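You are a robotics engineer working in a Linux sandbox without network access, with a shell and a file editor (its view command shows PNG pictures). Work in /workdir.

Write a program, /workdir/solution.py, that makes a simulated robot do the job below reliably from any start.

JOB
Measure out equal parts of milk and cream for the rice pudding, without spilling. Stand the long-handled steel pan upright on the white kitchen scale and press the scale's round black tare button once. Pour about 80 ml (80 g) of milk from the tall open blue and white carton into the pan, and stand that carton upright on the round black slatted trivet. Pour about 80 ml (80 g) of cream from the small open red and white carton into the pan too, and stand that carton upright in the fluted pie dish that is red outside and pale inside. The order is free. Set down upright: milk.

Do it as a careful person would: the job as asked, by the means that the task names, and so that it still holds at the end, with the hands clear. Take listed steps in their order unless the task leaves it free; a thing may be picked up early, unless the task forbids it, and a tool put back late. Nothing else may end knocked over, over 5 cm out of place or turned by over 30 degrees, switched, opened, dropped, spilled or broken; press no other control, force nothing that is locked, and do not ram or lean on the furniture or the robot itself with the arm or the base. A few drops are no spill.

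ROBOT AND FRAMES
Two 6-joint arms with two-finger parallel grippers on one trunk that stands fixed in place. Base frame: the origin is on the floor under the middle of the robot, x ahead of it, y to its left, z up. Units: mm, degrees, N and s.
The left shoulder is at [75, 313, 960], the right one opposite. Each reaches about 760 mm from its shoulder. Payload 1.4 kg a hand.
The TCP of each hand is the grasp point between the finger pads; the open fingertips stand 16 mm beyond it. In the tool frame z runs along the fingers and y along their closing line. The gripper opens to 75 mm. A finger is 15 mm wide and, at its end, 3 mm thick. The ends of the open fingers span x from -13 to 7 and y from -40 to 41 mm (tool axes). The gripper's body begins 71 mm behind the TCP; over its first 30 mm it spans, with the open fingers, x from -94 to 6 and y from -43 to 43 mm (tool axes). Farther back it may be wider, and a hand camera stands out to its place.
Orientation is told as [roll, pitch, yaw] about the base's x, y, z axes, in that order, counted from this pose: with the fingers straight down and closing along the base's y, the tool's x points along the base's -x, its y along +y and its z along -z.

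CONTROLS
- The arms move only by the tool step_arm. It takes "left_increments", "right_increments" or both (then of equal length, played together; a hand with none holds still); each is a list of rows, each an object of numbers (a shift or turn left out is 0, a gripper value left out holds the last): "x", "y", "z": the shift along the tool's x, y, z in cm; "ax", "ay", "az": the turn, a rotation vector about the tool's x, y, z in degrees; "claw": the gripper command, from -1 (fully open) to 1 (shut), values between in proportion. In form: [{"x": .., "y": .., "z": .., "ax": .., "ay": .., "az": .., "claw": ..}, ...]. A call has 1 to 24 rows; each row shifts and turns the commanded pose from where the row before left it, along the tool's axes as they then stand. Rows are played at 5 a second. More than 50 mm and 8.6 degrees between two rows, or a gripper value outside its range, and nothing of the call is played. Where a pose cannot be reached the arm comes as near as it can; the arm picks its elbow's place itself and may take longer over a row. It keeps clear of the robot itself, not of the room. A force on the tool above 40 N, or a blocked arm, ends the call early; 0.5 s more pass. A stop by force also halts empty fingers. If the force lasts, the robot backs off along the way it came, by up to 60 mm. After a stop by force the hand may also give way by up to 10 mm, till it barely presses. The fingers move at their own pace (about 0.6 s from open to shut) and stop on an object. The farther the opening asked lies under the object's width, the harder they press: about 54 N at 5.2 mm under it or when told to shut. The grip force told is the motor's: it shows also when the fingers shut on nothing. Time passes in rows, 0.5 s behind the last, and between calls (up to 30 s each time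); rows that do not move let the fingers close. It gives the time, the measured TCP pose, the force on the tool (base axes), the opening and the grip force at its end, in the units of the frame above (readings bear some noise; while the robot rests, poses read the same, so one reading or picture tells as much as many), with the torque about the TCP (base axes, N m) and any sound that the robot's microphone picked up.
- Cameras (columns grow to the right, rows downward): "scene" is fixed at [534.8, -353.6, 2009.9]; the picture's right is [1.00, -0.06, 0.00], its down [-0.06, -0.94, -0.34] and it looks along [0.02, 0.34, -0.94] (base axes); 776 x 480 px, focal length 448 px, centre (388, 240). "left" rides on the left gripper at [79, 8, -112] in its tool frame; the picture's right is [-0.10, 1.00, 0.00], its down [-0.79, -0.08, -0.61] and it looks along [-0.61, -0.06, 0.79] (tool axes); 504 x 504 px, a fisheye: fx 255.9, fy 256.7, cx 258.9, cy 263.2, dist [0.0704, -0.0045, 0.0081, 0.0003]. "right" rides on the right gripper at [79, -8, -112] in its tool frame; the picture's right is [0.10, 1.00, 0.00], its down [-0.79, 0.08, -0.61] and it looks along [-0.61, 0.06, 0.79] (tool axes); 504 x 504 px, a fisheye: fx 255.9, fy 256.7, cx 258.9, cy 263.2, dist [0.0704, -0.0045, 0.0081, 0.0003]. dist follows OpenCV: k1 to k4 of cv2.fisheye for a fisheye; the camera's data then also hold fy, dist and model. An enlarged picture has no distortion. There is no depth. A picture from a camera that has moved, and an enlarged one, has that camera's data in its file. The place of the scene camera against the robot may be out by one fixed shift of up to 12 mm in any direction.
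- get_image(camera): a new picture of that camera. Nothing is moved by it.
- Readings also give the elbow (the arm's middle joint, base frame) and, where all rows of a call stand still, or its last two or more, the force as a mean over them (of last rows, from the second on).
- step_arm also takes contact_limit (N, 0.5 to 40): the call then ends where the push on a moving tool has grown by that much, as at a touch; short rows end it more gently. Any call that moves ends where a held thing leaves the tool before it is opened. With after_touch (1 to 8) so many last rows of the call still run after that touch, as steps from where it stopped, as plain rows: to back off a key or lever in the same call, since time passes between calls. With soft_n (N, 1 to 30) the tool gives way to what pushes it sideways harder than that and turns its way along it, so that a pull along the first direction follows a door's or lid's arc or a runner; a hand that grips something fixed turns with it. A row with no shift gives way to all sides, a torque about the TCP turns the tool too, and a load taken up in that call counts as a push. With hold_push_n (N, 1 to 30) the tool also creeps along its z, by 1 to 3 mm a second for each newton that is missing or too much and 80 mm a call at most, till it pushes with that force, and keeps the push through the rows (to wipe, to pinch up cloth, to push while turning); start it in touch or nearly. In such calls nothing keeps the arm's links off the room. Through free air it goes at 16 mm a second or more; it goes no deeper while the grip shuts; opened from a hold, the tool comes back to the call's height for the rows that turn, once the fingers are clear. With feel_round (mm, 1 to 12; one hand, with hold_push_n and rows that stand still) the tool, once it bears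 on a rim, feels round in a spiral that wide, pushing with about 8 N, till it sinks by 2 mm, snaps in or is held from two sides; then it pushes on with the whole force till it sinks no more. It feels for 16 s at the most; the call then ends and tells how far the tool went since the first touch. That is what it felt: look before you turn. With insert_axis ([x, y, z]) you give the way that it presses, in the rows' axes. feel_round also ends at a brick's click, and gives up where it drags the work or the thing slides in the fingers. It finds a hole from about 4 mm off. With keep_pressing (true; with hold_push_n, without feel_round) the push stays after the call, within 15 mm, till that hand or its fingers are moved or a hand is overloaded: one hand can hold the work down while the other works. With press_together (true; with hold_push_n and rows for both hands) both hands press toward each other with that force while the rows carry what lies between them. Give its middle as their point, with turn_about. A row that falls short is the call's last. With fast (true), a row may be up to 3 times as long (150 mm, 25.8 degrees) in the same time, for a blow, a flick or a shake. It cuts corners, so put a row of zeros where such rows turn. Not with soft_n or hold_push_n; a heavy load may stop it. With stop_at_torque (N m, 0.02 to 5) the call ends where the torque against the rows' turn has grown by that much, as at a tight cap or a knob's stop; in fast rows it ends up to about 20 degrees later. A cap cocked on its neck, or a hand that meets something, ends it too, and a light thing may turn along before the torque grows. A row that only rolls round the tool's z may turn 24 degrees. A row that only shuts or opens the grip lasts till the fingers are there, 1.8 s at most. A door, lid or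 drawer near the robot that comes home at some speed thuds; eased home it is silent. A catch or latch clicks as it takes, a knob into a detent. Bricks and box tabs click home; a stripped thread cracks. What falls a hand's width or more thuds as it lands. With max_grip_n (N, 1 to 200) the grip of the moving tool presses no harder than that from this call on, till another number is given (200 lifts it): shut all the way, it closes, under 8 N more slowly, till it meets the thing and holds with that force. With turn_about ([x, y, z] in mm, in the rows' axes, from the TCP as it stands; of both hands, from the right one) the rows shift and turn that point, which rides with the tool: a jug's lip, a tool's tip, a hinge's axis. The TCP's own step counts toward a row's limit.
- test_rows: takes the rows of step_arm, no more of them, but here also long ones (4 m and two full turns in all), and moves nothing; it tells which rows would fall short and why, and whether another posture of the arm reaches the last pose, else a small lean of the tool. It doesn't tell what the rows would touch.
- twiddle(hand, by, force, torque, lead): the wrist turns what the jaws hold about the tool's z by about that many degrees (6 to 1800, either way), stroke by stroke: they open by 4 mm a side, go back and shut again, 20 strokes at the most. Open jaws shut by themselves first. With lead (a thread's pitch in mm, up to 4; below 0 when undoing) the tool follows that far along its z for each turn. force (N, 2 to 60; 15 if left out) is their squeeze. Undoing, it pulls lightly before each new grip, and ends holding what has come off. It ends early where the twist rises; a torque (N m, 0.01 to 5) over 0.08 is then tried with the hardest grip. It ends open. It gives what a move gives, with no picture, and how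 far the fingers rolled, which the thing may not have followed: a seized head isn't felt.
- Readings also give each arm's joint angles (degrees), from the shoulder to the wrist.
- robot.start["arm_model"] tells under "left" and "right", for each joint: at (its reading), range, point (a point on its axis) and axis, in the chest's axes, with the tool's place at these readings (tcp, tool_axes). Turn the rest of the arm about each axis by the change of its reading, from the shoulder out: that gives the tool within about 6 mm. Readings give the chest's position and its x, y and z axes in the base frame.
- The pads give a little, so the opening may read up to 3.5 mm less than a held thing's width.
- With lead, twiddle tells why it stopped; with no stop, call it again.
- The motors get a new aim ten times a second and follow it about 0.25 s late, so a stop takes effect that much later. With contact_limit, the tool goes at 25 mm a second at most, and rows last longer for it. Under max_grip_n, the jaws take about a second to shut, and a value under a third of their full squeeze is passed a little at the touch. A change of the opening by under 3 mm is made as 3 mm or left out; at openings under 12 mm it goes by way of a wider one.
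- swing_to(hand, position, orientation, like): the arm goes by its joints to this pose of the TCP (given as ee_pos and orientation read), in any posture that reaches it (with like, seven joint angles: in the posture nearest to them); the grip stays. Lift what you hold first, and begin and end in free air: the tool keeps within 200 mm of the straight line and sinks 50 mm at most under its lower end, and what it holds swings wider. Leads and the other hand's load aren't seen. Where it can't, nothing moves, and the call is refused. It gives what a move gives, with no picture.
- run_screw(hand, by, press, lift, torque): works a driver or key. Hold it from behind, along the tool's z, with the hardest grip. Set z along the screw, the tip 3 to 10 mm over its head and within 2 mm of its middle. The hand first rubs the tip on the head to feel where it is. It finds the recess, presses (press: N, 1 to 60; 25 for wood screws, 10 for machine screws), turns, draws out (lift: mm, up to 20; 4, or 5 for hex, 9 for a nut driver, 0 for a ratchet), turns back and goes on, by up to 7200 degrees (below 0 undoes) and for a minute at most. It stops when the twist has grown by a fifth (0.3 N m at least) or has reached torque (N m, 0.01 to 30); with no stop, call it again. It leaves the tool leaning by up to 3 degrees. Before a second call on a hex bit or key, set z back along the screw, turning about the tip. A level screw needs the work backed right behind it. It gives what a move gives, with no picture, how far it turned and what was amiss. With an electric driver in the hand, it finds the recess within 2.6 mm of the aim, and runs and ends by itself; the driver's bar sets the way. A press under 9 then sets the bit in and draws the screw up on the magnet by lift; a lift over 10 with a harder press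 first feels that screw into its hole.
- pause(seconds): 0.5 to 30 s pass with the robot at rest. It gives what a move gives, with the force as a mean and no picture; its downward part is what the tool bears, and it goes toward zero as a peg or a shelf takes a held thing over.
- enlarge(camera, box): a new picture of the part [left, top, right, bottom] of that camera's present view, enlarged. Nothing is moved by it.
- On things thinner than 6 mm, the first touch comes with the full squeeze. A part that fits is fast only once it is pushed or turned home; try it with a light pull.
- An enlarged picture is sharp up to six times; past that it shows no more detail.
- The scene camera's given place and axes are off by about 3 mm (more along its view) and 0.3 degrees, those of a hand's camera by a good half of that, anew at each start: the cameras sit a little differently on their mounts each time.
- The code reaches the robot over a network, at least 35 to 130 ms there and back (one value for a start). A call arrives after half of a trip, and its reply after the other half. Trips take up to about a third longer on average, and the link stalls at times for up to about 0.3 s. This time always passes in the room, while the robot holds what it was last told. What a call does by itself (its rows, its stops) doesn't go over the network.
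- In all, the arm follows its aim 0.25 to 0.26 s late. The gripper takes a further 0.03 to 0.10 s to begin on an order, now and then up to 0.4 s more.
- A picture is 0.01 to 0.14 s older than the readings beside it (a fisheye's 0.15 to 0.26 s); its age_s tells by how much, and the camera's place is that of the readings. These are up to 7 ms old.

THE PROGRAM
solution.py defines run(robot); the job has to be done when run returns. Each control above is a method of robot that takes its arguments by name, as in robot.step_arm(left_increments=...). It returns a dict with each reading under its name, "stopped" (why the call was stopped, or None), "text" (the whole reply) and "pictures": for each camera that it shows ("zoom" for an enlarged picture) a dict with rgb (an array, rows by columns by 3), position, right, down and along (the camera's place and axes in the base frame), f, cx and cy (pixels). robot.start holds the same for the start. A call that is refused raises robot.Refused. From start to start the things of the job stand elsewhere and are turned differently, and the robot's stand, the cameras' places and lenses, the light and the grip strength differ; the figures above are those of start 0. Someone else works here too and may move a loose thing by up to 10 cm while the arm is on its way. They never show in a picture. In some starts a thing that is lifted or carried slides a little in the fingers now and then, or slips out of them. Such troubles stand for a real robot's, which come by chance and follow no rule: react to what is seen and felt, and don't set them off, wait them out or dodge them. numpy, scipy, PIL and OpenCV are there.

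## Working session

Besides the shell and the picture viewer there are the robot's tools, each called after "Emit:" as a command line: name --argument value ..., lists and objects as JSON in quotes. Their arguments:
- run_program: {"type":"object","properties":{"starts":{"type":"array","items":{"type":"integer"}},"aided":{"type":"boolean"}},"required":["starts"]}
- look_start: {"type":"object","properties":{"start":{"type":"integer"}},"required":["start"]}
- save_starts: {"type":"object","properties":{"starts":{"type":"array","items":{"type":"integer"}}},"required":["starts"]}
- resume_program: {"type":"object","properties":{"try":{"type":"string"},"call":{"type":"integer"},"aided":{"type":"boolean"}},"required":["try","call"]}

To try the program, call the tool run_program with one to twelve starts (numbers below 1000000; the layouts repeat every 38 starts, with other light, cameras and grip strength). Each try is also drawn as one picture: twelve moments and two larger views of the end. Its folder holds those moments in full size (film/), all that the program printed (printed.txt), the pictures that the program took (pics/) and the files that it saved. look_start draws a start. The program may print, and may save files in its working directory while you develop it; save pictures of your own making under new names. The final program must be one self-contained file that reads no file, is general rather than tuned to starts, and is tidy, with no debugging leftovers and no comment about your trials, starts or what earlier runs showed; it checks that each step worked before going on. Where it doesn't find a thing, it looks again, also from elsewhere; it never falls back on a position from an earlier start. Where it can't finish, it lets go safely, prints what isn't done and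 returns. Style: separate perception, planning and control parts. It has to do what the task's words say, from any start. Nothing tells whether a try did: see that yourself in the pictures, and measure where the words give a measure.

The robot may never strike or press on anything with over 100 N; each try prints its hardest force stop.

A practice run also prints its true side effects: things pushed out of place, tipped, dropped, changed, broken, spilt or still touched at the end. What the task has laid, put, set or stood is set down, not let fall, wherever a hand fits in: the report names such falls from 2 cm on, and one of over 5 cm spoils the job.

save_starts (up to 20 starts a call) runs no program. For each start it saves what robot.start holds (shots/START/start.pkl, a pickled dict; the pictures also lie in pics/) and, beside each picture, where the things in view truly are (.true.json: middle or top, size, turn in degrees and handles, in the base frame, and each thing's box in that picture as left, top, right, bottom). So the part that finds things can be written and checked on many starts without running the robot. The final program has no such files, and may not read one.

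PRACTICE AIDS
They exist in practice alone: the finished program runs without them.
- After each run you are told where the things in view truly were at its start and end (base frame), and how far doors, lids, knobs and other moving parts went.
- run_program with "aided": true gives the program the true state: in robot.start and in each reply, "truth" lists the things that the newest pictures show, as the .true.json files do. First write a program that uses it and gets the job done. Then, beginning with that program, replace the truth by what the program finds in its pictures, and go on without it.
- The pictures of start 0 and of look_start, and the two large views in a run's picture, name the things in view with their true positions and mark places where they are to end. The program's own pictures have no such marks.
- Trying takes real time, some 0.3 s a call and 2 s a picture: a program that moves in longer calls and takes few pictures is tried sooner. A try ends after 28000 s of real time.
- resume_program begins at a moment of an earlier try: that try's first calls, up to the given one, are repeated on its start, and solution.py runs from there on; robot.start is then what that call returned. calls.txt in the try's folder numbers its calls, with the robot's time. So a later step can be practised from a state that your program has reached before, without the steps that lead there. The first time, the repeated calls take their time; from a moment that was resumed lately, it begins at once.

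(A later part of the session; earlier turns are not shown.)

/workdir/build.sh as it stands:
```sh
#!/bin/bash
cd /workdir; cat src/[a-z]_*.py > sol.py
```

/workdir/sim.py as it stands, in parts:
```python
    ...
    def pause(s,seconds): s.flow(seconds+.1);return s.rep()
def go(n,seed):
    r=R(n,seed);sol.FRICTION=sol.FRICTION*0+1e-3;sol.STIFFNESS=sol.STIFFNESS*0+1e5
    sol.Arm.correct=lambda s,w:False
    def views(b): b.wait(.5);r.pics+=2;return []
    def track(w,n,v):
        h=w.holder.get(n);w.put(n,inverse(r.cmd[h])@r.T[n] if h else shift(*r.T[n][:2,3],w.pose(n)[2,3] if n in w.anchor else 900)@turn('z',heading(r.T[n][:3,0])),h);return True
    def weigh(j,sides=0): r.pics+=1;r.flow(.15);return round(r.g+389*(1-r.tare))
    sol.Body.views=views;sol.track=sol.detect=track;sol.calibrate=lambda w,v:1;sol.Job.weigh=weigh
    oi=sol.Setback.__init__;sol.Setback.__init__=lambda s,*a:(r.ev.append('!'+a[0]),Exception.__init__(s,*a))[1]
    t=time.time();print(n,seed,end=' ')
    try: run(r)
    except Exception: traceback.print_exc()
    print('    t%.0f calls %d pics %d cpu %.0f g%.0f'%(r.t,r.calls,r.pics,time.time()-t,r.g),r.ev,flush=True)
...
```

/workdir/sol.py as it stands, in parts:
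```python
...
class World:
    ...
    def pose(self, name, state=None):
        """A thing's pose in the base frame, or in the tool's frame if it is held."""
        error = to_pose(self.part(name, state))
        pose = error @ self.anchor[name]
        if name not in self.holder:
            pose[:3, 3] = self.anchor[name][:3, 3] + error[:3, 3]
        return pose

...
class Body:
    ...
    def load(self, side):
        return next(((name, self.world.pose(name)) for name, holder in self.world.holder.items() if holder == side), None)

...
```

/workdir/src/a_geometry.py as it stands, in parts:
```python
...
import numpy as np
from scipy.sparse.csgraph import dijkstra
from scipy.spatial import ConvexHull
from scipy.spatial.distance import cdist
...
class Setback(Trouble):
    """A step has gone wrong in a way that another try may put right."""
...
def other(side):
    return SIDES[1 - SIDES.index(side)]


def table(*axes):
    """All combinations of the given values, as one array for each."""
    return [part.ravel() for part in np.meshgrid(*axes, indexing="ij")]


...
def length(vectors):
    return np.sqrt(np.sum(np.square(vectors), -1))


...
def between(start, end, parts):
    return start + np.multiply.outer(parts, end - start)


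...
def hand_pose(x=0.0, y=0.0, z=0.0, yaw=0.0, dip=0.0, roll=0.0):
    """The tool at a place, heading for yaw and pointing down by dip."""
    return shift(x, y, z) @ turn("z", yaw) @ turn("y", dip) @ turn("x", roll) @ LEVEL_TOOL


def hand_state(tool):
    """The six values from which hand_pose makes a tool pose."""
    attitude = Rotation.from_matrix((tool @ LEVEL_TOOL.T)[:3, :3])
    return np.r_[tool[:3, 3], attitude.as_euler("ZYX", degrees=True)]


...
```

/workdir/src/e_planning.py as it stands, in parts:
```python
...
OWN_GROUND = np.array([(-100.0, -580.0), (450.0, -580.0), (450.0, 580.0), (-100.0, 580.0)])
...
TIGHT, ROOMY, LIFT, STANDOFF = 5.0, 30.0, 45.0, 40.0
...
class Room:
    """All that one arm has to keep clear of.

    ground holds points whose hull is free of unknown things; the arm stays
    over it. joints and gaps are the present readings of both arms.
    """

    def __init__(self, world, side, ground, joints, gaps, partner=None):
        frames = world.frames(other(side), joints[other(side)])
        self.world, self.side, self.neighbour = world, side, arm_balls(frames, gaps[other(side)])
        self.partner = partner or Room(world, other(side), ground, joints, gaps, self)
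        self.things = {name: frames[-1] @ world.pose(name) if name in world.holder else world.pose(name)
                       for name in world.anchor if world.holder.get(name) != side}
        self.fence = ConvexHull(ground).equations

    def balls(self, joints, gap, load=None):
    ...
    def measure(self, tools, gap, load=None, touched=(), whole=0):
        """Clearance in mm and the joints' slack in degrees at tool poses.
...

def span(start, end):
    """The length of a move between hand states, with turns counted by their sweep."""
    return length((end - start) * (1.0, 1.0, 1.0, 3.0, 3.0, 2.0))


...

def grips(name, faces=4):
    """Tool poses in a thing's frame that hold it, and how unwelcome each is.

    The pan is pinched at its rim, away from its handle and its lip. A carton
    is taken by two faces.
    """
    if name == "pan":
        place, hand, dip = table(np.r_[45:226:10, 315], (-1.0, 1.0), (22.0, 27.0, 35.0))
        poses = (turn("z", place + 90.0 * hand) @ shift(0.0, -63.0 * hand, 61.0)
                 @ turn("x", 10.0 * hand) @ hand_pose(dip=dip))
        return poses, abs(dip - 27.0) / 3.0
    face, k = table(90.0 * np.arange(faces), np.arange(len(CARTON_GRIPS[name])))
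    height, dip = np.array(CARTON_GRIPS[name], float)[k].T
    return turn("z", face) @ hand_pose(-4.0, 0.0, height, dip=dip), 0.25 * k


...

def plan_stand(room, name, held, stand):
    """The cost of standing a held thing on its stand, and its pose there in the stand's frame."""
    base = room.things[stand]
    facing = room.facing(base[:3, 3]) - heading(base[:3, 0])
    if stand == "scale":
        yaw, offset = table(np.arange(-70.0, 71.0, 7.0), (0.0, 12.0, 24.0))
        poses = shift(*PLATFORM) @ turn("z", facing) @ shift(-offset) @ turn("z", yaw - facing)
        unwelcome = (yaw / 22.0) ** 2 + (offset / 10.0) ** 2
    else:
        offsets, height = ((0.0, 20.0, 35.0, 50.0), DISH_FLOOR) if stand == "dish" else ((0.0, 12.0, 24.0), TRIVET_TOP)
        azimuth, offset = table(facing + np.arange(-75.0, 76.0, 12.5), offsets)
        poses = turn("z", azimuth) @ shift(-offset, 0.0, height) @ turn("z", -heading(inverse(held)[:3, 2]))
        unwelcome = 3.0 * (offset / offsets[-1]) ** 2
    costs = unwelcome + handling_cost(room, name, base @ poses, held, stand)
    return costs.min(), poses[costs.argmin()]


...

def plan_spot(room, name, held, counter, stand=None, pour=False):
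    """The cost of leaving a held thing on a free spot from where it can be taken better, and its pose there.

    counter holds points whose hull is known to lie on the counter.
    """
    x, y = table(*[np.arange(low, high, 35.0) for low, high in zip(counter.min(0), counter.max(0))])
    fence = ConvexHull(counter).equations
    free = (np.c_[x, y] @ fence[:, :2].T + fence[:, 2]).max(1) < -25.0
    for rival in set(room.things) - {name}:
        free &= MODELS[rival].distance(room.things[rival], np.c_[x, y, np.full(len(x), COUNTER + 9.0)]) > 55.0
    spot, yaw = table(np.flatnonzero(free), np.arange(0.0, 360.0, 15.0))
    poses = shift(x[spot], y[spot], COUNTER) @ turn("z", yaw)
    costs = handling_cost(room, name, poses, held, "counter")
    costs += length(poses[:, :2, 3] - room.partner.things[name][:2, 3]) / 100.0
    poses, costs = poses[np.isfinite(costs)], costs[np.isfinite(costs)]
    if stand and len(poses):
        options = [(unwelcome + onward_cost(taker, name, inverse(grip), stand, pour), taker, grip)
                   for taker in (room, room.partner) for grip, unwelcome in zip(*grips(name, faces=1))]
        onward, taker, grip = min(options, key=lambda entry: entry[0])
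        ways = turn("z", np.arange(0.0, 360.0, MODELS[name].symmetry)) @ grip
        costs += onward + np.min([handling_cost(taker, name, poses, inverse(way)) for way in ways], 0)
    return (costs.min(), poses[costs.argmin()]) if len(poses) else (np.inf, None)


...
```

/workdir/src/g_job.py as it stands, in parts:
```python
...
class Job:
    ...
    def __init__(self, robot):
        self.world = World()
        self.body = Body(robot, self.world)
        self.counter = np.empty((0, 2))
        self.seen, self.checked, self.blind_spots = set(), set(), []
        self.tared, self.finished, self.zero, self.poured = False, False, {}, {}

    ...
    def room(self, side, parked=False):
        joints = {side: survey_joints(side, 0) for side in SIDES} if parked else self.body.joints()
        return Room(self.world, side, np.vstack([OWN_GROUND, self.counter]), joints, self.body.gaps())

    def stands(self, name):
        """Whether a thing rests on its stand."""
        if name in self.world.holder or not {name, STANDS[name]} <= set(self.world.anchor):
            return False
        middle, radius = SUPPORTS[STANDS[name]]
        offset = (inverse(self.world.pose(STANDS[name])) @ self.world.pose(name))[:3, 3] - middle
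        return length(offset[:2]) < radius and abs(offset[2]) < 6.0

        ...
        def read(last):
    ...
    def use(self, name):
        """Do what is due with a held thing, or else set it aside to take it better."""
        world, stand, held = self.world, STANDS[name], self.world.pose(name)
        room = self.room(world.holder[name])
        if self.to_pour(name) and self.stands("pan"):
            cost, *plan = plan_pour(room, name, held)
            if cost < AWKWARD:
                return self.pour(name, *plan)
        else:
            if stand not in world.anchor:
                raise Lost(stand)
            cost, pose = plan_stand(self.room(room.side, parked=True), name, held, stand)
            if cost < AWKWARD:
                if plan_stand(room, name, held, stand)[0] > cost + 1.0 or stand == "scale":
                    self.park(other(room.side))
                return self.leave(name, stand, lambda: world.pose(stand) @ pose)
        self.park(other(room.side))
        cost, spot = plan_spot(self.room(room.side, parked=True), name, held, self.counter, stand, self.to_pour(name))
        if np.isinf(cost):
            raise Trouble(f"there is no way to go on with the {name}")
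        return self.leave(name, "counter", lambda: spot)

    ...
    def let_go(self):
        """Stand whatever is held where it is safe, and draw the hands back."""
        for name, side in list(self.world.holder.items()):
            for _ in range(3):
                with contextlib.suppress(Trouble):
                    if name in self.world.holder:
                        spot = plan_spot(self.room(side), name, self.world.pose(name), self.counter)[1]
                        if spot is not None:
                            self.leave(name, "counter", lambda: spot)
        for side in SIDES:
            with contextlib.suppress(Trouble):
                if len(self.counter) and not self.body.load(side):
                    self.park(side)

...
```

```bash
cd /workdir && python - <<'E'
p='/workdir/src/e_planning.py';s=open(p).read()
a=s.index('def span(');b=s.index('def grips')
s=s[:a]+'''SWEEP = np.array([1.0, 1.0, 1.0, 3.0, 3.0, 2.0])


def span(start, end):
    """The length of a move between hand states, with turns counted by their sweep."""
    return length((end - start) * SWEEP)


def shortest_chain(states, tolls, passable):
    """The numbers of the states on the cheapest way from the first to the second, or None.

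    A link is only tested once it lies on the cheapest way.
    """
    count = len(states)
    spans, near = cKDTree(states * SWEEP).query(states * SWEEP, min(count, 18))
    firsts = np.repeat(np.arange(count), near.shape[1])
    links = csr_matrix((spans.ravel() * (tolls[firsts] + tolls[near.ravel()]), (firsts, near.ravel())), (count, count))
    links, tested = links.maximum(links.T), {}
    for _ in range(300):
        costs, before = dijkstra(links, indices=0, return_predecessors=True)
        if costs[1] > 1e6:
            break
        chain = [1]
        while chain[0]:
            chain.insert(0, before[chain[0]])
        for a, b in set(zip(chain, chain[1:])) - set(tested):
            tested[a, b] = passable(states[a], states[b])
            if not tested[a, b]:
                links[a, b] = links[b, a] = 1e7
        if all(tested[link] for link in zip(chain, chain[1:])):
            return chain
    return None


def route(room, start, goal, gap, load=None):
    """Hand states from one tool pose to another, joined by straight moves through free room.

    A load is kept low and over the counter where that is possible.
    """
    ends = np.array([hand_state(start), hand_state(goal)])
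    spare = room.measure(np.array([start, goal]), gap, load)[0].clip(-100.0) - 3.0
    random = np.random.default_rng(0)

    def free(states):
        allowed = (spare + 0.2 * length(states[:, None, :3] - ends[:, :3])).min(1).clip(max=margin)
        return room.measure(hand_pose(*states.T), gap, load)[0] >= allowed

    def passable(a, b):
        return free(between(a, b, np.linspace(0.0, 1.0, int(span(a, b) / 14.0) + 3)[1:])).all()

    for margin, count in ((ROOMY - 4.0, 2500), (20.0, 7000), (13.0, 12000)):
        if passable(*ends):
            return ends
        wide = np.array([190.0, 190.0, 30.0, 40.0, 0.0 if load else 20.0, 0.0])
        states = random.uniform(ends.min(0) - wide, ends.max(0) + wide, (count, 6))
        states[:, 2] += (150.0 if load else 220.0) * random.random(count) ** 2
        nearby = np.repeat(ends, 100, 0) + random.normal(0.0, 0.2, (200, 6)) * wide + (0, 0, 25, 0, 0, 0)
        states = np.vstack([nearby, states])
        states, tolls = np.vstack([ends, states[free(states)]]), 1.0
        if load:
            tolls += (states[:, 2] - ends[:, 2].max()).clip(0) / 60.0
            tolls += room.overhang((hand_pose(*states.T) @ load[1])[:, :2, 3]).clip(0) / 30.0
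        chain = shortest_chain(states, tolls * np.ones(len(states)), passable)
        if chain:
            way = [0]
            while way[-1] < len(chain) - 1:
                way.append(next(k for k in range(len(chain) - 1, way[-1], -1)
                                if k == way[-1] + 1 or passable(states[chain[way[-1]]], states[chain[k]])))
            return states[chain][way]
    raise Setback(f"the {room.side} arm finds no free way")


'''+s[b:]
s=s.replace('''    ground holds points whose hull is free of unknown things; the arm stays
    over it. joints and gaps are the present readings of both arms.
    """

    def __init__(self, world, side, ground, joints, gaps, partner=None):''','''    counter holds points whose hull lies on the counter and is free of unknown
    things; the arm stays between that and the robot. joints and gaps are the
    present readings of both arms.
    """

    def __init__(self, world, side, counter, joints, gaps, partner=None):''')
s=s.replace("Room(world, other(side), ground, joints, gaps, self)","Room(world, other(side), counter, joints, gaps, self)")
s=s.replace('''        self.fence = ConvexHull(ground).equations
''','''        self.counter, self.fence = ConvexHull(counter), ConvexHull(np.vstack([OWN_GROUND, counter])).equations

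    def overhang(self, points):
        """How far points lie outside the known part of the counter."""
        return (points @ self.counter.equations[:, :2].T + self.counter.equations[:, 2]).max(-1)
''')
s=s.replace('''def plan_spot(room, name, held, counter, stand=None, pour=False):
    """The cost of leaving a held thing on a free spot from where it can be taken better, and its pose there.

    counter holds points whose hull is known to lie on the counter.
    """
    x, y = table(*[np.arange(low, high, 35.0) for low, high in zip(counter.min(0), counter.max(0))])
    fence = ConvexHull(counter).equations
    free = (np.c_[x, y] @ fence[:, :2].T + fence[:, 2]).max(1) < -25.0
''','''def plan_spot(room, name, held, stand=None, pour=False):
    """The cost of leaving a held thing on a free spot from where it can be taken better, and its pose there."""
    x, y = table(*map(np.arange, room.counter.min_bound, room.counter.max_bound, (35.0, 35.0)))
    free = room.overhang(np.c_[x, y]) < -25.0
''')
open(p,'w').write(s)
p='/workdir/src/g_job.py';s=open(p).read()
s=s.replace("np.vstack([OWN_GROUND, self.counter])","self.counter").replace("name, held, self.counter, stand","name, held, stand").replace("self.world.pose(name), self.counter)","self.world.pose(name))")
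open(p,'w').write(s)
p='/workdir/src/a_geometry.py';s=open(p).read()
s=s.replace("from scipy.sparse.csgraph","from scipy.sparse import csr_matrix\nfrom scipy.sparse.csgraph").replace("import ConvexHull","import ConvexHull, cKDTree")
open(p,'w').write(s)
s=open('sim.py').read()
s=s.replace("def go(n,seed):","""_route=sol.route
def troute(room,*a):
    t=time.time();r=_route(room,*a)
    if VERB: print(room.side,'load' if a[3] else 'free','%.1fs'%(time.time()-t),*[x[:4].round() for x in r])
    return r
sol.route=troute;import os;VERB=os.environ.get('V');sol.MAX_SETBACKS=4
def go(n,seed):""")
open('sim.py','w').write(s)
E
./build.sh; export OMP_NUM_THREADS=1; V=1 timeout 500 python sim.py 0 13 25 36
```

```text
13 0 left free 0.0s [ 299.  258. 1184.  -10.] [ 486.  188. 1043.   10.]
left load 0.3s [ 486.  188. 1006.   10.] [ 360.  -97. 1030.  -33.] [ 372. -105. 1011.  -48.] [ 525.  -25. 1009.  -80.]
left free 0.0s [ 525.  -25. 1037.  -80.] [ 299.  258. 1184.  -10.]
right free 0.0s [ 299. -258. 1184.   10.] [ 477.  -79. 1006.   30.]
right free 0.0s [ 477.  -79. 1006.   30.] [ 299. -258. 1184.   10.]
left free 0.0s [ 299.  258. 1184.  -10.] [ 529.   94. 1041.   24.]
right free 0.0s [ 299. -258. 1184.   10.] [ 527. -162. 1134.   59.]
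left load 0.0s [ 621.  135. 1075.   24.] [ 600.  127. 1083.  -36.]
left load 0.0s [ 600.  127. 1083.  -36.] [ 611.  331. 1078.  -22.]
left free 0.0s [ 536.  362. 1053.  -22.] [ 299.  258. 1184.  -10.]
right free 0.1s [ 527. -162. 1134.   59.] [ 475. -340. 1040.   60.] [ 480. -352. 1015.   61.]
left free 0.0s [ 299.  258. 1184.  -10.] [ 431.  126. 1204.  -23.]
right load 0.1s [ 524. -271. 1023.   61.] [ 599. -161. 1059.   44.] [ 630. -161. 1042.   48.]
right load 0.1s [ 630. -161. 1042.   48.] [ 619. -241. 1067.   14.] [ 700. -280. 1050.  -25.]
left free 0.0s [ 431.  126. 1204.  -23.] [ 299.  258. 1184.  -10.]
right free 0.0s [ 633. -249. 1013.  -25.] [ 299. -258. 1184.   10.]
Done: 78 g of milk and 78 g of cream are in the pan.
    t358 calls 182 pics 198 cpu 7 g156 ['l:pan', 'l:milk', 'r:cream']
25 0 left free 0.0s [ 299.  258. 1184.  -10.] [ 617.  199. 1043.   40.]
left load 0.2s [ 617.  199. 1006.   40.] [ 455.  -94. 1036.  -15.] [ 626.  -51. 1009.  -50.]
left free 0.0s [ 626.  -51. 1037.  -50.] [ 299.  258. 1184.  -10.]
right free 0.0s [ 299. -258. 1184.   10.] [ 576.  -75. 1006.    0.]
right free 0.0s [ 576.  -75. 1006.    0.] [ 299. -258. 1184.   10.]
left free 0.0s [ 299.  258. 1184.  -10.] [ 635.  175. 1026.  -12.]
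right free 0.0s [ 299. -258. 1184.   10.] [ 464. -153. 1177.   48.]
left load 0.0s [ 734.  154. 1060.  -12.] [ 629.  123. 1068.    3.]
left load 0.0s [ 629.  123. 1068.    3.] [ 711.  331. 1063.  -10.]
left free 0.0s [ 631.  345. 1038.  -10.] [ 299.  258. 1184.  -10.]
right free 0.0s [ 464. -153. 1177.   48.] [ 480. -144. 1012.  -17.]
left free 0.0s [ 299.  258. 1184.  -10.] [ 495.  135. 1177.  -60.]
right load 0.0s [ 570. -172. 1045.  -17.] [ 720. -155. 1053.   48.]
right load 0.1s [ 720. -155. 1053.   48.] [ 718. -167. 1064.   46.] [ 743. -207. 1088.   23.] [ 780. -316. 1072.   12.]
left free 0.0s [ 495.  135. 1177.  -60.] [ 299.  258. 1184.  -10.]
right free 0.0s [ 708. -332. 1015.   12.] [ 299. -258. 1184.   10.]
Done: 79 g of milk and 78 g of cream are in the pan.
    t363 calls 183 pics 198 cpu 3 g157 ['l:pan', 'l:milk', 'r:cream']
36 0 left free 0.0s [ 299.  258. 1184.  -10.] [ 447.  190. 1043.   20.]
left load 0.3s [ 447.  190. 1006.   20.] [ 357.   -2. 1032.  -21.] [ 293.  -28. 1004.  -26.] [ 288.  -45. 1013.  -46.] [ 477.  -36. 1009.  -70.]
left free 0.0s [ 477.  -36. 1037.  -70.] [ 299.  258. 1184.  -10.]
right free 0.0s [ 299. -258. 1184.   10.] [ 426.  -76. 1006.   10.]
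right free 0.0s [ 426.  -76. 1006.   10.] [ 299. -258. 1184.   10.]
left free 0.0s [ 299.  258. 1184.  -10.] [ 492.  142. 1026.   12.]
right free 0.0s [ 299. -258. 1184.   10.] [ 476. -164. 1091.   59.]
left load 0.0s [ 591.  163. 1060.   12.] [ 550.  127. 1068.  -36.]
left load 0.0s [ 550.  127. 1068.  -36.] [ 561.  331. 1063.   -9.]
right free 0.0s [ 476. -164. 1091.   59.] [ 299. -258. 1184.   10.]
left free 0.0s [ 481.  343. 1038.   -9.] [ 313.  -97. 1015.  -76.]
right free 0.0s [ 299. -258. 1184.   10.] [ 381. -166. 1204.   23.]
left load 0.2s [ 335. -186. 1023.  -76.] [ 417.   57. 1051.  -35.] [ 487.  127. 1058.  -29.] [ 580.  121. 1043.  -48.]
right free 0.0s [ 381. -166. 1204.   23.] [ 299. -258. 1184.   10.]
left load 0.0s [ 580.  121. 1043.  -48.] [ 406.  207. 1023.  -60.]
left free 0.1s [ 369.  270. 1004.  -60.] [ 311.  304. 1100.  -28.] [ 299.  258. 1184.  -10.]
right free 0.1s [ 299. -258. 1184.   10.] [ 375.   34. 1034.   20.] [ 324.  155. 1013.   30.]
right load 0.2s [ 404.  202. 1031.   30.] [ 374.   10. 1061.   22.] [ 368.  -85. 1037.   35.] [ 618. -300. 1074.   12.] [ 654. -297. 1062.    0.]
right free 0.0s [ 580. -298. 1017.    0.] [ 299. -258. 1184.   10.]
Done: 77 g of milk and 78 g of cream are in the pan.
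    t407 calls 201 pics 220 cpu 5 g155 ['l:pan', 'l:milk', 'l:cream', 'r:cream']
```

```bash
cd /workdir; ls; cat build.sh; wc -l src/* sol.py; ls dev 2>/dev/null; ls runs
```

```text
build.sh
crop.py
crop2.py
dev
dry.py
err1.py
feas.py
fr.py
k0.py
meas.py
mont.py
ocr0.py
ocr1.py
ocr2.py
off.py
pics
plan0.py
plan1.py
plan2.py
runs
sfm0.py
sfm1.py
sfm2.py
shape.py
shots
sim.py
sol.py
solution.py
src
start0
summ.py
v
#!/bin/bash
cd /workdir; cat src/[a-z]_*.py > sol.py
   189 src/a_geometry.py
   141 src/b_models.py
   422 src/c_perception.py
    57 src/d_display.py
   372 src/e_planning.py
   225 src/f_control.py
   384 src/g_job.py
  1790 sol.py
  3580 total
__pycache__
cam.py
fake.py
fit0.py
kin.py
mod0.py
mot.py
mot2.py
mot3.py
survey0.py
003_start0
004_start13
004_start2
004_start7
004_start9
005_start0
005_start13
006_start13
007_start13
008_start13
009_start13
010_start13
011_start13
012_start13
013_start0
013_start17
013_start25
013_start27
013_start29
013_start36
013_start4
013_start7
```

```bash
cd /workdir; cat src/a_geometry.py src/b_models.py
```

```text
"""Measure milk and cream into a pan on a kitchen scale.

Units are mm, degrees, N and g. A pose is a 4 x 4 matrix, or a stack of them.
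The parts are: geometry, models of the things, perception, planning, control
and the job itself.
"""
import contextlib
import functools
import itertools

import cv2
import numpy as np
from scipy.sparse import csr_matrix
from scipy.sparse.csgraph import dijkstra
from scipy.spatial import ConvexHull, cKDTree
from scipy.spatial.distance import cdist
from scipy.spatial.transform import Rotation


class Trouble(Exception):
    """A step of the job cannot be done."""


class Setback(Trouble):
    """A step has gone wrong in a way that another try may put right."""


class Lost(Setback):
    """The thing that is named is not where it was thought to be."""


# ---------------------------------------------------------------------------
# Geometry
# ---------------------------------------------------------------------------

SIDES = ("left", "right")
UP = np.array([0.0, 0.0, 1.0])
COUNTER = 900.0
UPPER_ARM, FOREARM, WRIST = 264.0, (245.0, 60.0), 74.0
OPENING = 75.0


def other(side):
    return SIDES[1 - SIDES.index(side)]


def table(*axes):
    """All combinations of the given values, as one array for each."""
    return [part.ravel() for part in np.meshgrid(*axes, indexing="ij")]


def shift(x=0.0, y=0.0, z=0.0):
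    offset = np.stack(np.broadcast_arrays(x, y, z), -1)
    pose = np.tile(np.eye(4), offset.shape[:-1] + (1, 1))
    pose[..., :3, 3] = offset
    return pose


def turn(axis, degrees):
    """Rotation about the axis "x", "y" or "z"."""
    angle = np.radians(degrees)
    i, j = {"x": (1, 2), "y": (2, 0), "z": (0, 1)}[axis]
    pose = np.tile(np.eye(4), np.shape(angle) + (1, 1))
    pose[..., i, i] = pose[..., j, j] = np.cos(angle)
    pose[..., j, i] = np.sin(angle)
    pose[..., i, j] = -np.sin(angle)
    return pose


def to_pose(vector):
    """Pose from a position and a rotation vector."""
    pose = shift(*vector[:3])
    pose[:3, :3] = cv2.Rodrigues(np.radians(vector[3:6]))[0]
    return pose


def to_vector(pose):
    return np.r_[pose[:3, 3], Rotation.from_matrix(pose[:3, :3]).as_rotvec(degrees=True)]


def inverse(pose):
    return np.linalg.inv(pose)


def carry(pose, points):
    """Points given in the frame of a pose, in the frame outside it."""
    return points @ np.swapaxes(pose[..., :3, :3], -1, -2) + pose[..., None, :3, 3]


def length(vectors):
    return np.sqrt(np.sum(np.square(vectors), -1))


def heading(vector):
    return np.degrees(np.arctan2(vector[..., 1], vector[..., 0]))


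def wrap(degrees):
    return (degrees + 180.0) % 360.0 - 180.0


def lean(pose):
    return np.degrees(np.arccos(np.clip(pose[..., 2, 2], -1, 1)))


def between(start, end, parts):
    return start + np.multiply.outer(parts, end - start)


LEVEL_TOOL = turn("y", 90.0)
WRIST_TO_TCP = shift(44.0, 0.0, 166.3)
LENS, FINGERTIP = np.array([79.0, 0.0, -112.0]), np.array([4.0, 0.0, 16.0])


def hand_pose(x=0.0, y=0.0, z=0.0, yaw=0.0, dip=0.0, roll=0.0):
    """The tool at a place, heading for yaw and pointing down by dip."""
    return shift(x, y, z) @ turn("z", yaw) @ turn("y", dip) @ turn("x", roll) @ LEVEL_TOOL


def hand_state(tool):
    """The six values from which hand_pose makes a tool pose."""
    attitude = Rotation.from_matrix((tool @ LEVEL_TOOL.T)[:3, :3])
    return np.r_[tool[:3, 3], attitude.as_euler("ZYX", degrees=True)]


def arm_frames(side, joints):
    """Shoulder, elbow, forearm end, wrist and tool frames, by the readings."""
    sign = -1.0 if side == "left" else 1.0
    q = np.moveaxis(np.asarray(joints, float), -1, 0)
    shoulder = shift(60.0, -300.0 * sign, 960.0) @ turn("z", sign * q[0]) @ shift(20.0)
    elbow = shoulder @ turn("y", q[1]) @ shift(z=UPPER_ARM) @ turn("y", q[2] - 90.0)
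    forearm = elbow @ shift(FOREARM[0], 0.0, FOREARM[1]) @ turn("y", q[3])
    wrist = forearm @ shift(WRIST) @ turn("z", sign * (90.0 - q[4])) @ turn("x", sign * q[5])
    return shoulder, elbow, forearm, wrist, wrist @ LEVEL_TOOL @ WRIST_TO_TCP


def arm_joints(side, tool):
    """Joint angles for tool poses, NaN where they are out of reach."""
    sign = -1.0 if side == "left" else 1.0
    wrist = shift(-60.0, 300.0 * sign, -960.0) @ tool @ inverse(LEVEL_TOOL @ WRIST_TO_TCP)
    swing = heading(wrist[..., :3, 3])
    m = turn("z", -swing) @ wrist
    pitch = np.arctan2(-m[..., 2, 0], m[..., 0, 0])
    yaw = np.degrees(np.arcsin(np.clip(m[..., 1, 0], -1, 1)))
    roll = np.degrees(np.arctan2(-m[..., 1, 2], m[..., 1, 1]))
    out = m[..., 0, 3] - 20.0 - WRIST * np.cos(pitch)
    up = m[..., 2, 3] + WRIST * np.sin(pitch)
    lower = np.hypot(*FOREARM)
    cosine = (out ** 2 + up ** 2 - UPPER_ARM ** 2 - lower ** 2) / (2 * UPPER_ARM * lower)
    bend = np.arccos(np.where(abs(cosine) <= 1, cosine, np.nan))
    q2 = np.degrees(np.arctan2(out, up) - np.arctan2(lower * np.sin(bend), UPPER_ARM + lower * cosine))
    q3 = np.degrees(bend + np.arctan2(FOREARM[1], FOREARM[0]))
    q4 = wrap(np.degrees(pitch) - q2 - q3 + 90.0)
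    return np.stack([sign * swing, q2, q3, q4, 90.0 - sign * yaw, sign * roll], -1)



FINGER_BALLS = 32
COARSE_BALLS = np.r_[0:32:4, 15, 31:54]


def hand_balls(gap):
    """Balls as rows of middle and radius that cover the gripper, its fingers first."""
    finger = []
    for z, count in ((12.0, 2), (0.0, 3), (-14.0, 3), (-30.0, 4), (-50.0, 4)):
        radius = 5.6 - 0.1 * z
        finger += [(x, gap / 2 + radius - 1, z, radius) for x in np.linspace(7 - radius, z - 28 + radius, count)]
    body = [(x, y, -85.0, 18.0) for x in (-78.0, -44.0, -10.0) for y in (-28.0, 0.0, 28.0)]
    rest = [(-44, 0, -122, 35), (-44, 0, -166, 42), (10, 0, -120, 16), (45, 0, -120, 14), (79, 0, -120, 21)]
    return np.vstack([finger, np.multiply(finger, (1, -1, 1, 1)), body, rest])


def place_balls(pose, balls):
    middles = carry(pose, balls[:, :3])
    return np.concatenate([middles, np.broadcast_to(balls[:, 3:], middles.shape[:-1] + (1,))], -1)


def arm_balls(frames, gap):
    """Balls that cover an arm with the given frames, from the fingers to the elbow."""
    _, elbow, forearm, _, tool = frames
    links = np.array([(x, 0, FOREARM[1], 36) for x in (200, 160, 120, 80, 40)] + [(0, 0, 10, 55)], float)
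    return np.concatenate([place_balls(tool, hand_balls(gap)),
                           place_balls(forearm, np.array([(0.0, 0, 0, 45), (WRIST, 0, 25, 42)])),
                           place_balls(elbow, links)], -2)


def ball_distance(points, balls):
    """Distance from points to the nearest of some balls."""
    return (cdist(points.reshape(-1, 3), balls[:, :3]) - balls[:, 3]).min(1).reshape(points.shape[:-1])

# ---------------------------------------------------------------------------
# Models of the things: each has its origin in the middle of its foot
# ---------------------------------------------------------------------------

EDGE_STEP = 6.0


def line(start, end, face=UP, next_face=-UP):
    """Edge points as rows of place, tangent and the normals of the two faces."""
    start, end = np.array(start, float), np.array(end, float)
    count = max(2, int(length(end - start) / EDGE_STEP))
    places = start + np.outer((np.arange(count) + 0.5) / count, end - start)
    rest = np.r_[(end - start) / length(end - start), face, next_face]
    return np.c_[places, np.tile(rest, (count, 1))]


def arc(centre, radius, start=0.0, end=360.0, wall=0):
    """A level arc; with wall = 1 or -1 the top or the foot of an outer wall."""
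    count = max(3, int(np.radians(end - start) * max(radius, 15.0) / EDGE_STEP))
    angle = np.radians(start + (end - start) * (np.arange(count) + 0.5) / count)
    out = np.c_[np.cos(angle), np.sin(angle), 0 * angle]
    up = np.tile(UP, (count, 1))
    return np.c_[centre + radius * out, np.cross(up, out), up * (wall or 1), out if wall else -up]


def rectangle(centre, depth, width, corner=0.0, wall=0):
    """A level rectangle, with wall as for an arc."""
    parts, half = [], np.array([depth, width, 0.0]) / 2
    for quarter in range(4):
        out, along = turn("z", 90.0 * quarter)[:3, :2].T
        middle, run = centre + out * half, along * (abs(along) @ half - corner)
        parts.append(line(middle - run, middle + run, UP * (wall or 1), out if wall else -UP))
        if corner:
            parts.append(arc(middle + run - out * corner, corner, 90.0 * quarter, 90.0 * quarter + 90.0, wall))
    return np.vstack(parts)


def rod(start, end, across, depth, sides):
    """The long edges of a round rod, of which two make its outline from any side."""
    start, end = np.array(start, float), np.array(end, float)
    first = np.array([0.0, 1.0, 0.0])
    second = np.cross(end - start, first) / length(end - start)
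    angle = np.arange(2 * sides + 1)[:, None] * np.pi / sides
    places = across * np.cos(angle) * first + depth * np.sin(angle) * second
    normals = depth * np.cos(angle) * first + across * np.sin(angle) * second
    return np.vstack([line(start + places[k], end + places[k], normals[k - 1], normals[k + 1])
                      for k in range(1, 2 * sides, 2)])


def ring(radius, z, count):
    angle = np.linspace(0.0, 2 * np.pi, count, endpoint=False)
    return np.c_[radius * np.cos(angle), radius * np.sin(angle), np.full(count, z)]


def walls(middle, half, rounding):
    """Points on the upright walls of a box with rounded upright edges."""
    half = np.array(half)
    points = np.transpose(table(*[np.linspace(-size, size, int(size / 20.0) + 2) for size in half]))
    points = points[(abs(points[:, :2]) == half[:2]).any(1)]
    core = points[:, :2].clip(rounding - half[:2], half[:2] - rounding)
    out = points[:, :2] - core
    return np.c_[core + out * rounding / (length(out)[:, None] + 1e-9), points[:, 2]] + middle


class Model:
    """What a thing looks like and the room it takes up.

    edges: its outline; rims: the part of it that is the same however the thing
    is turned; patches: (colour, points, share of them that show it); mark:
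    (colour, points) that tell how it is turned; solids: boxes with rounded
    upright edges as (middle, half size, rounding); symmetry: the turn after
    which it looks the same, 0 for a round thing; flips: turns that only a close
    fit tells apart.
    """

    width = 7.4

    def __init__(self, edges, solids, symmetry, rims=None, patches=(), mark=None, flips=(0.0,)):
        self.edges, self.solids, self.symmetry = np.vstack(edges), solids, symmetry
        self.rims, self.patches, self.mark, self.flips = rims, patches, mark, flips
        self.skin = np.vstack([walls(*solid) for solid in solids])

    def distance(self, pose, points):
        """Distance from points to the thing at a pose, below zero inside it."""
        inside, nearest = carry(inverse(pose), points.reshape(-1, 3)), np.inf
        for middle, half, rounding in self.solids:
            x, y, z = (abs(inside - middle) - half + (rounding, rounding, 0.0)).T
            flat = np.hypot(x.clip(0), y.clip(0)) + np.maximum(x, y).clip(max=0) - rounding
            nearest = np.minimum(nearest, np.hypot(flat.clip(0), z.clip(0)) + np.maximum(flat, z).clip(max=0))
        return nearest.reshape(points.shape[:-1])


class Carton(Model):
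    """An open carton with a short spout in the middle of its flat top."""

    def __init__(self, width, height, colour):
        self.width, self.height = width, height
        self.lip = np.array([10.0, 0.0, height + 13.0])
        edges = [rectangle(0 * UP, width, width, wall=-1), rectangle(height * UP, width, width, wall=1)]
        for quarter in range(4):
            a, b = turn("z", 90.0 * quarter)[:3, :2].T
            edges.append(line((a + b) * width / 2, (a + b) * width / 2 + height * UP, a, b))
        core = np.vstack([ring(0.3 * width, z, 4) for z in np.linspace(0.1, 0.9, 5) * height])
        solids = [(UP * height / 2, (width / 2 + 1, width / 2 + 1, height / 2), 0.0),
                  (UP * (height + 6.5), (12.0, 12.0, 6.5), 12.0)]
        super().__init__(edges, solids, 90.0, patches=[(colour + " or pale", core, 1.0), (colour, core, 0.15)])


PAN_RIM, PAN_HEIGHT = 70.0, 72.0
SCALE_TOP, PLATFORM = 18.0, np.array([18.0, 0.0, 18.0])
DISPLAY, BUTTON = np.array([-86.0, 0.0, 18.0]), np.array([-86.0, -55.0, 21.0])
TRIVET_TOP, DISH_FLOOR = 18.0, 10.0

MODELS = {
    "scale": Model(
        [rectangle(16.5 * UP, 218.0, 170.0, 17.0, wall=1), rectangle(12.0 * UP, 220.0, 170.0, 17.0, wall=-1),
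         rectangle(DISPLAY, 22.0, 60.0), arc(BUTTON - 2.5 * UP, 8.5)],
        [(9.0 * UP, (110.0, 85.0, 9.0), 17.0)], 180.0, flips=(0.0, 180.0),
        patches=[("pale", np.vstack([ring(75.0, SCALE_TOP, 12), ring(35.0, SCALE_TOP, 6)]), 1.0)]),
    "dish": Model(
        [arc(42.5 * UP, 128.0)], [(22.5 * UP, (130.0, 130.0, 22.5), 130.0)], 0.0,
        rims=arc(42.5 * UP, 128.0),
        patches=[("pale", np.vstack([ring(105.0, 43.0, 12), ring(50.0, 43.0, 6)]), 1.0),
                 ("red", ring(110.0, 15.0, 16), 0.1)]),
    "milk": Carton(66.5, 220.5, "blue"),
    "cream": Carton(53.0, 120.5, "red"),
    "pan": Model(
        [arc(PAN_HEIGHT * UP, PAN_RIM, -60.0, 240.0), rod((105.0, 0.0, 59.0), (205.0, 0.0, 82.0), 14.0, 11.0, 8),
         rod((78.0, 0.0, 54.0), (103.0, 0.0, 58.5), 11.5, 8.5, 8), rod(15.0 * UP, 55.0 * UP, 64.0, 64.0, 24)],
        [(38.0 * UP, (71.0, 71.0, 38.0), 71.0), ((105.0, 0.0, 60.0), (40.0, 14.0, 18.0), 5.0),
         ((180.0, 0.0, 79.0), (40.0, 17.0, 20.0), 10.0)], 360.0,
        rims=arc(PAN_HEIGHT * UP, PAN_RIM), mark=("pale", ring(5.0, 57.0, 6) + (88.0, 0.0, 0.0))),
    "trivet": Model(
        [arc(17.0 * UP, 89.5, wall=1), arc(10.0 * UP, 89.5, wall=-1), arc(17.0 * UP, 82.0)],
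        [(9.0 * UP, (90.0, 90.0, 9.0), 90.0)], 0.0,
        rims=np.vstack([arc(17.0 * UP, 89.5), arc(17.0 * UP, 82.0)]),
        patches=[("dull", np.vstack([ring(80.0, TRIVET_TOP, 12), ring(40.0, TRIVET_TOP, 6)]), 0.8),
                 ("striped", np.vstack([ring(65.0, TRIVET_TOP, 12), ring(30.0, TRIVET_TOP, 6)]), 0.7)]),
}
```

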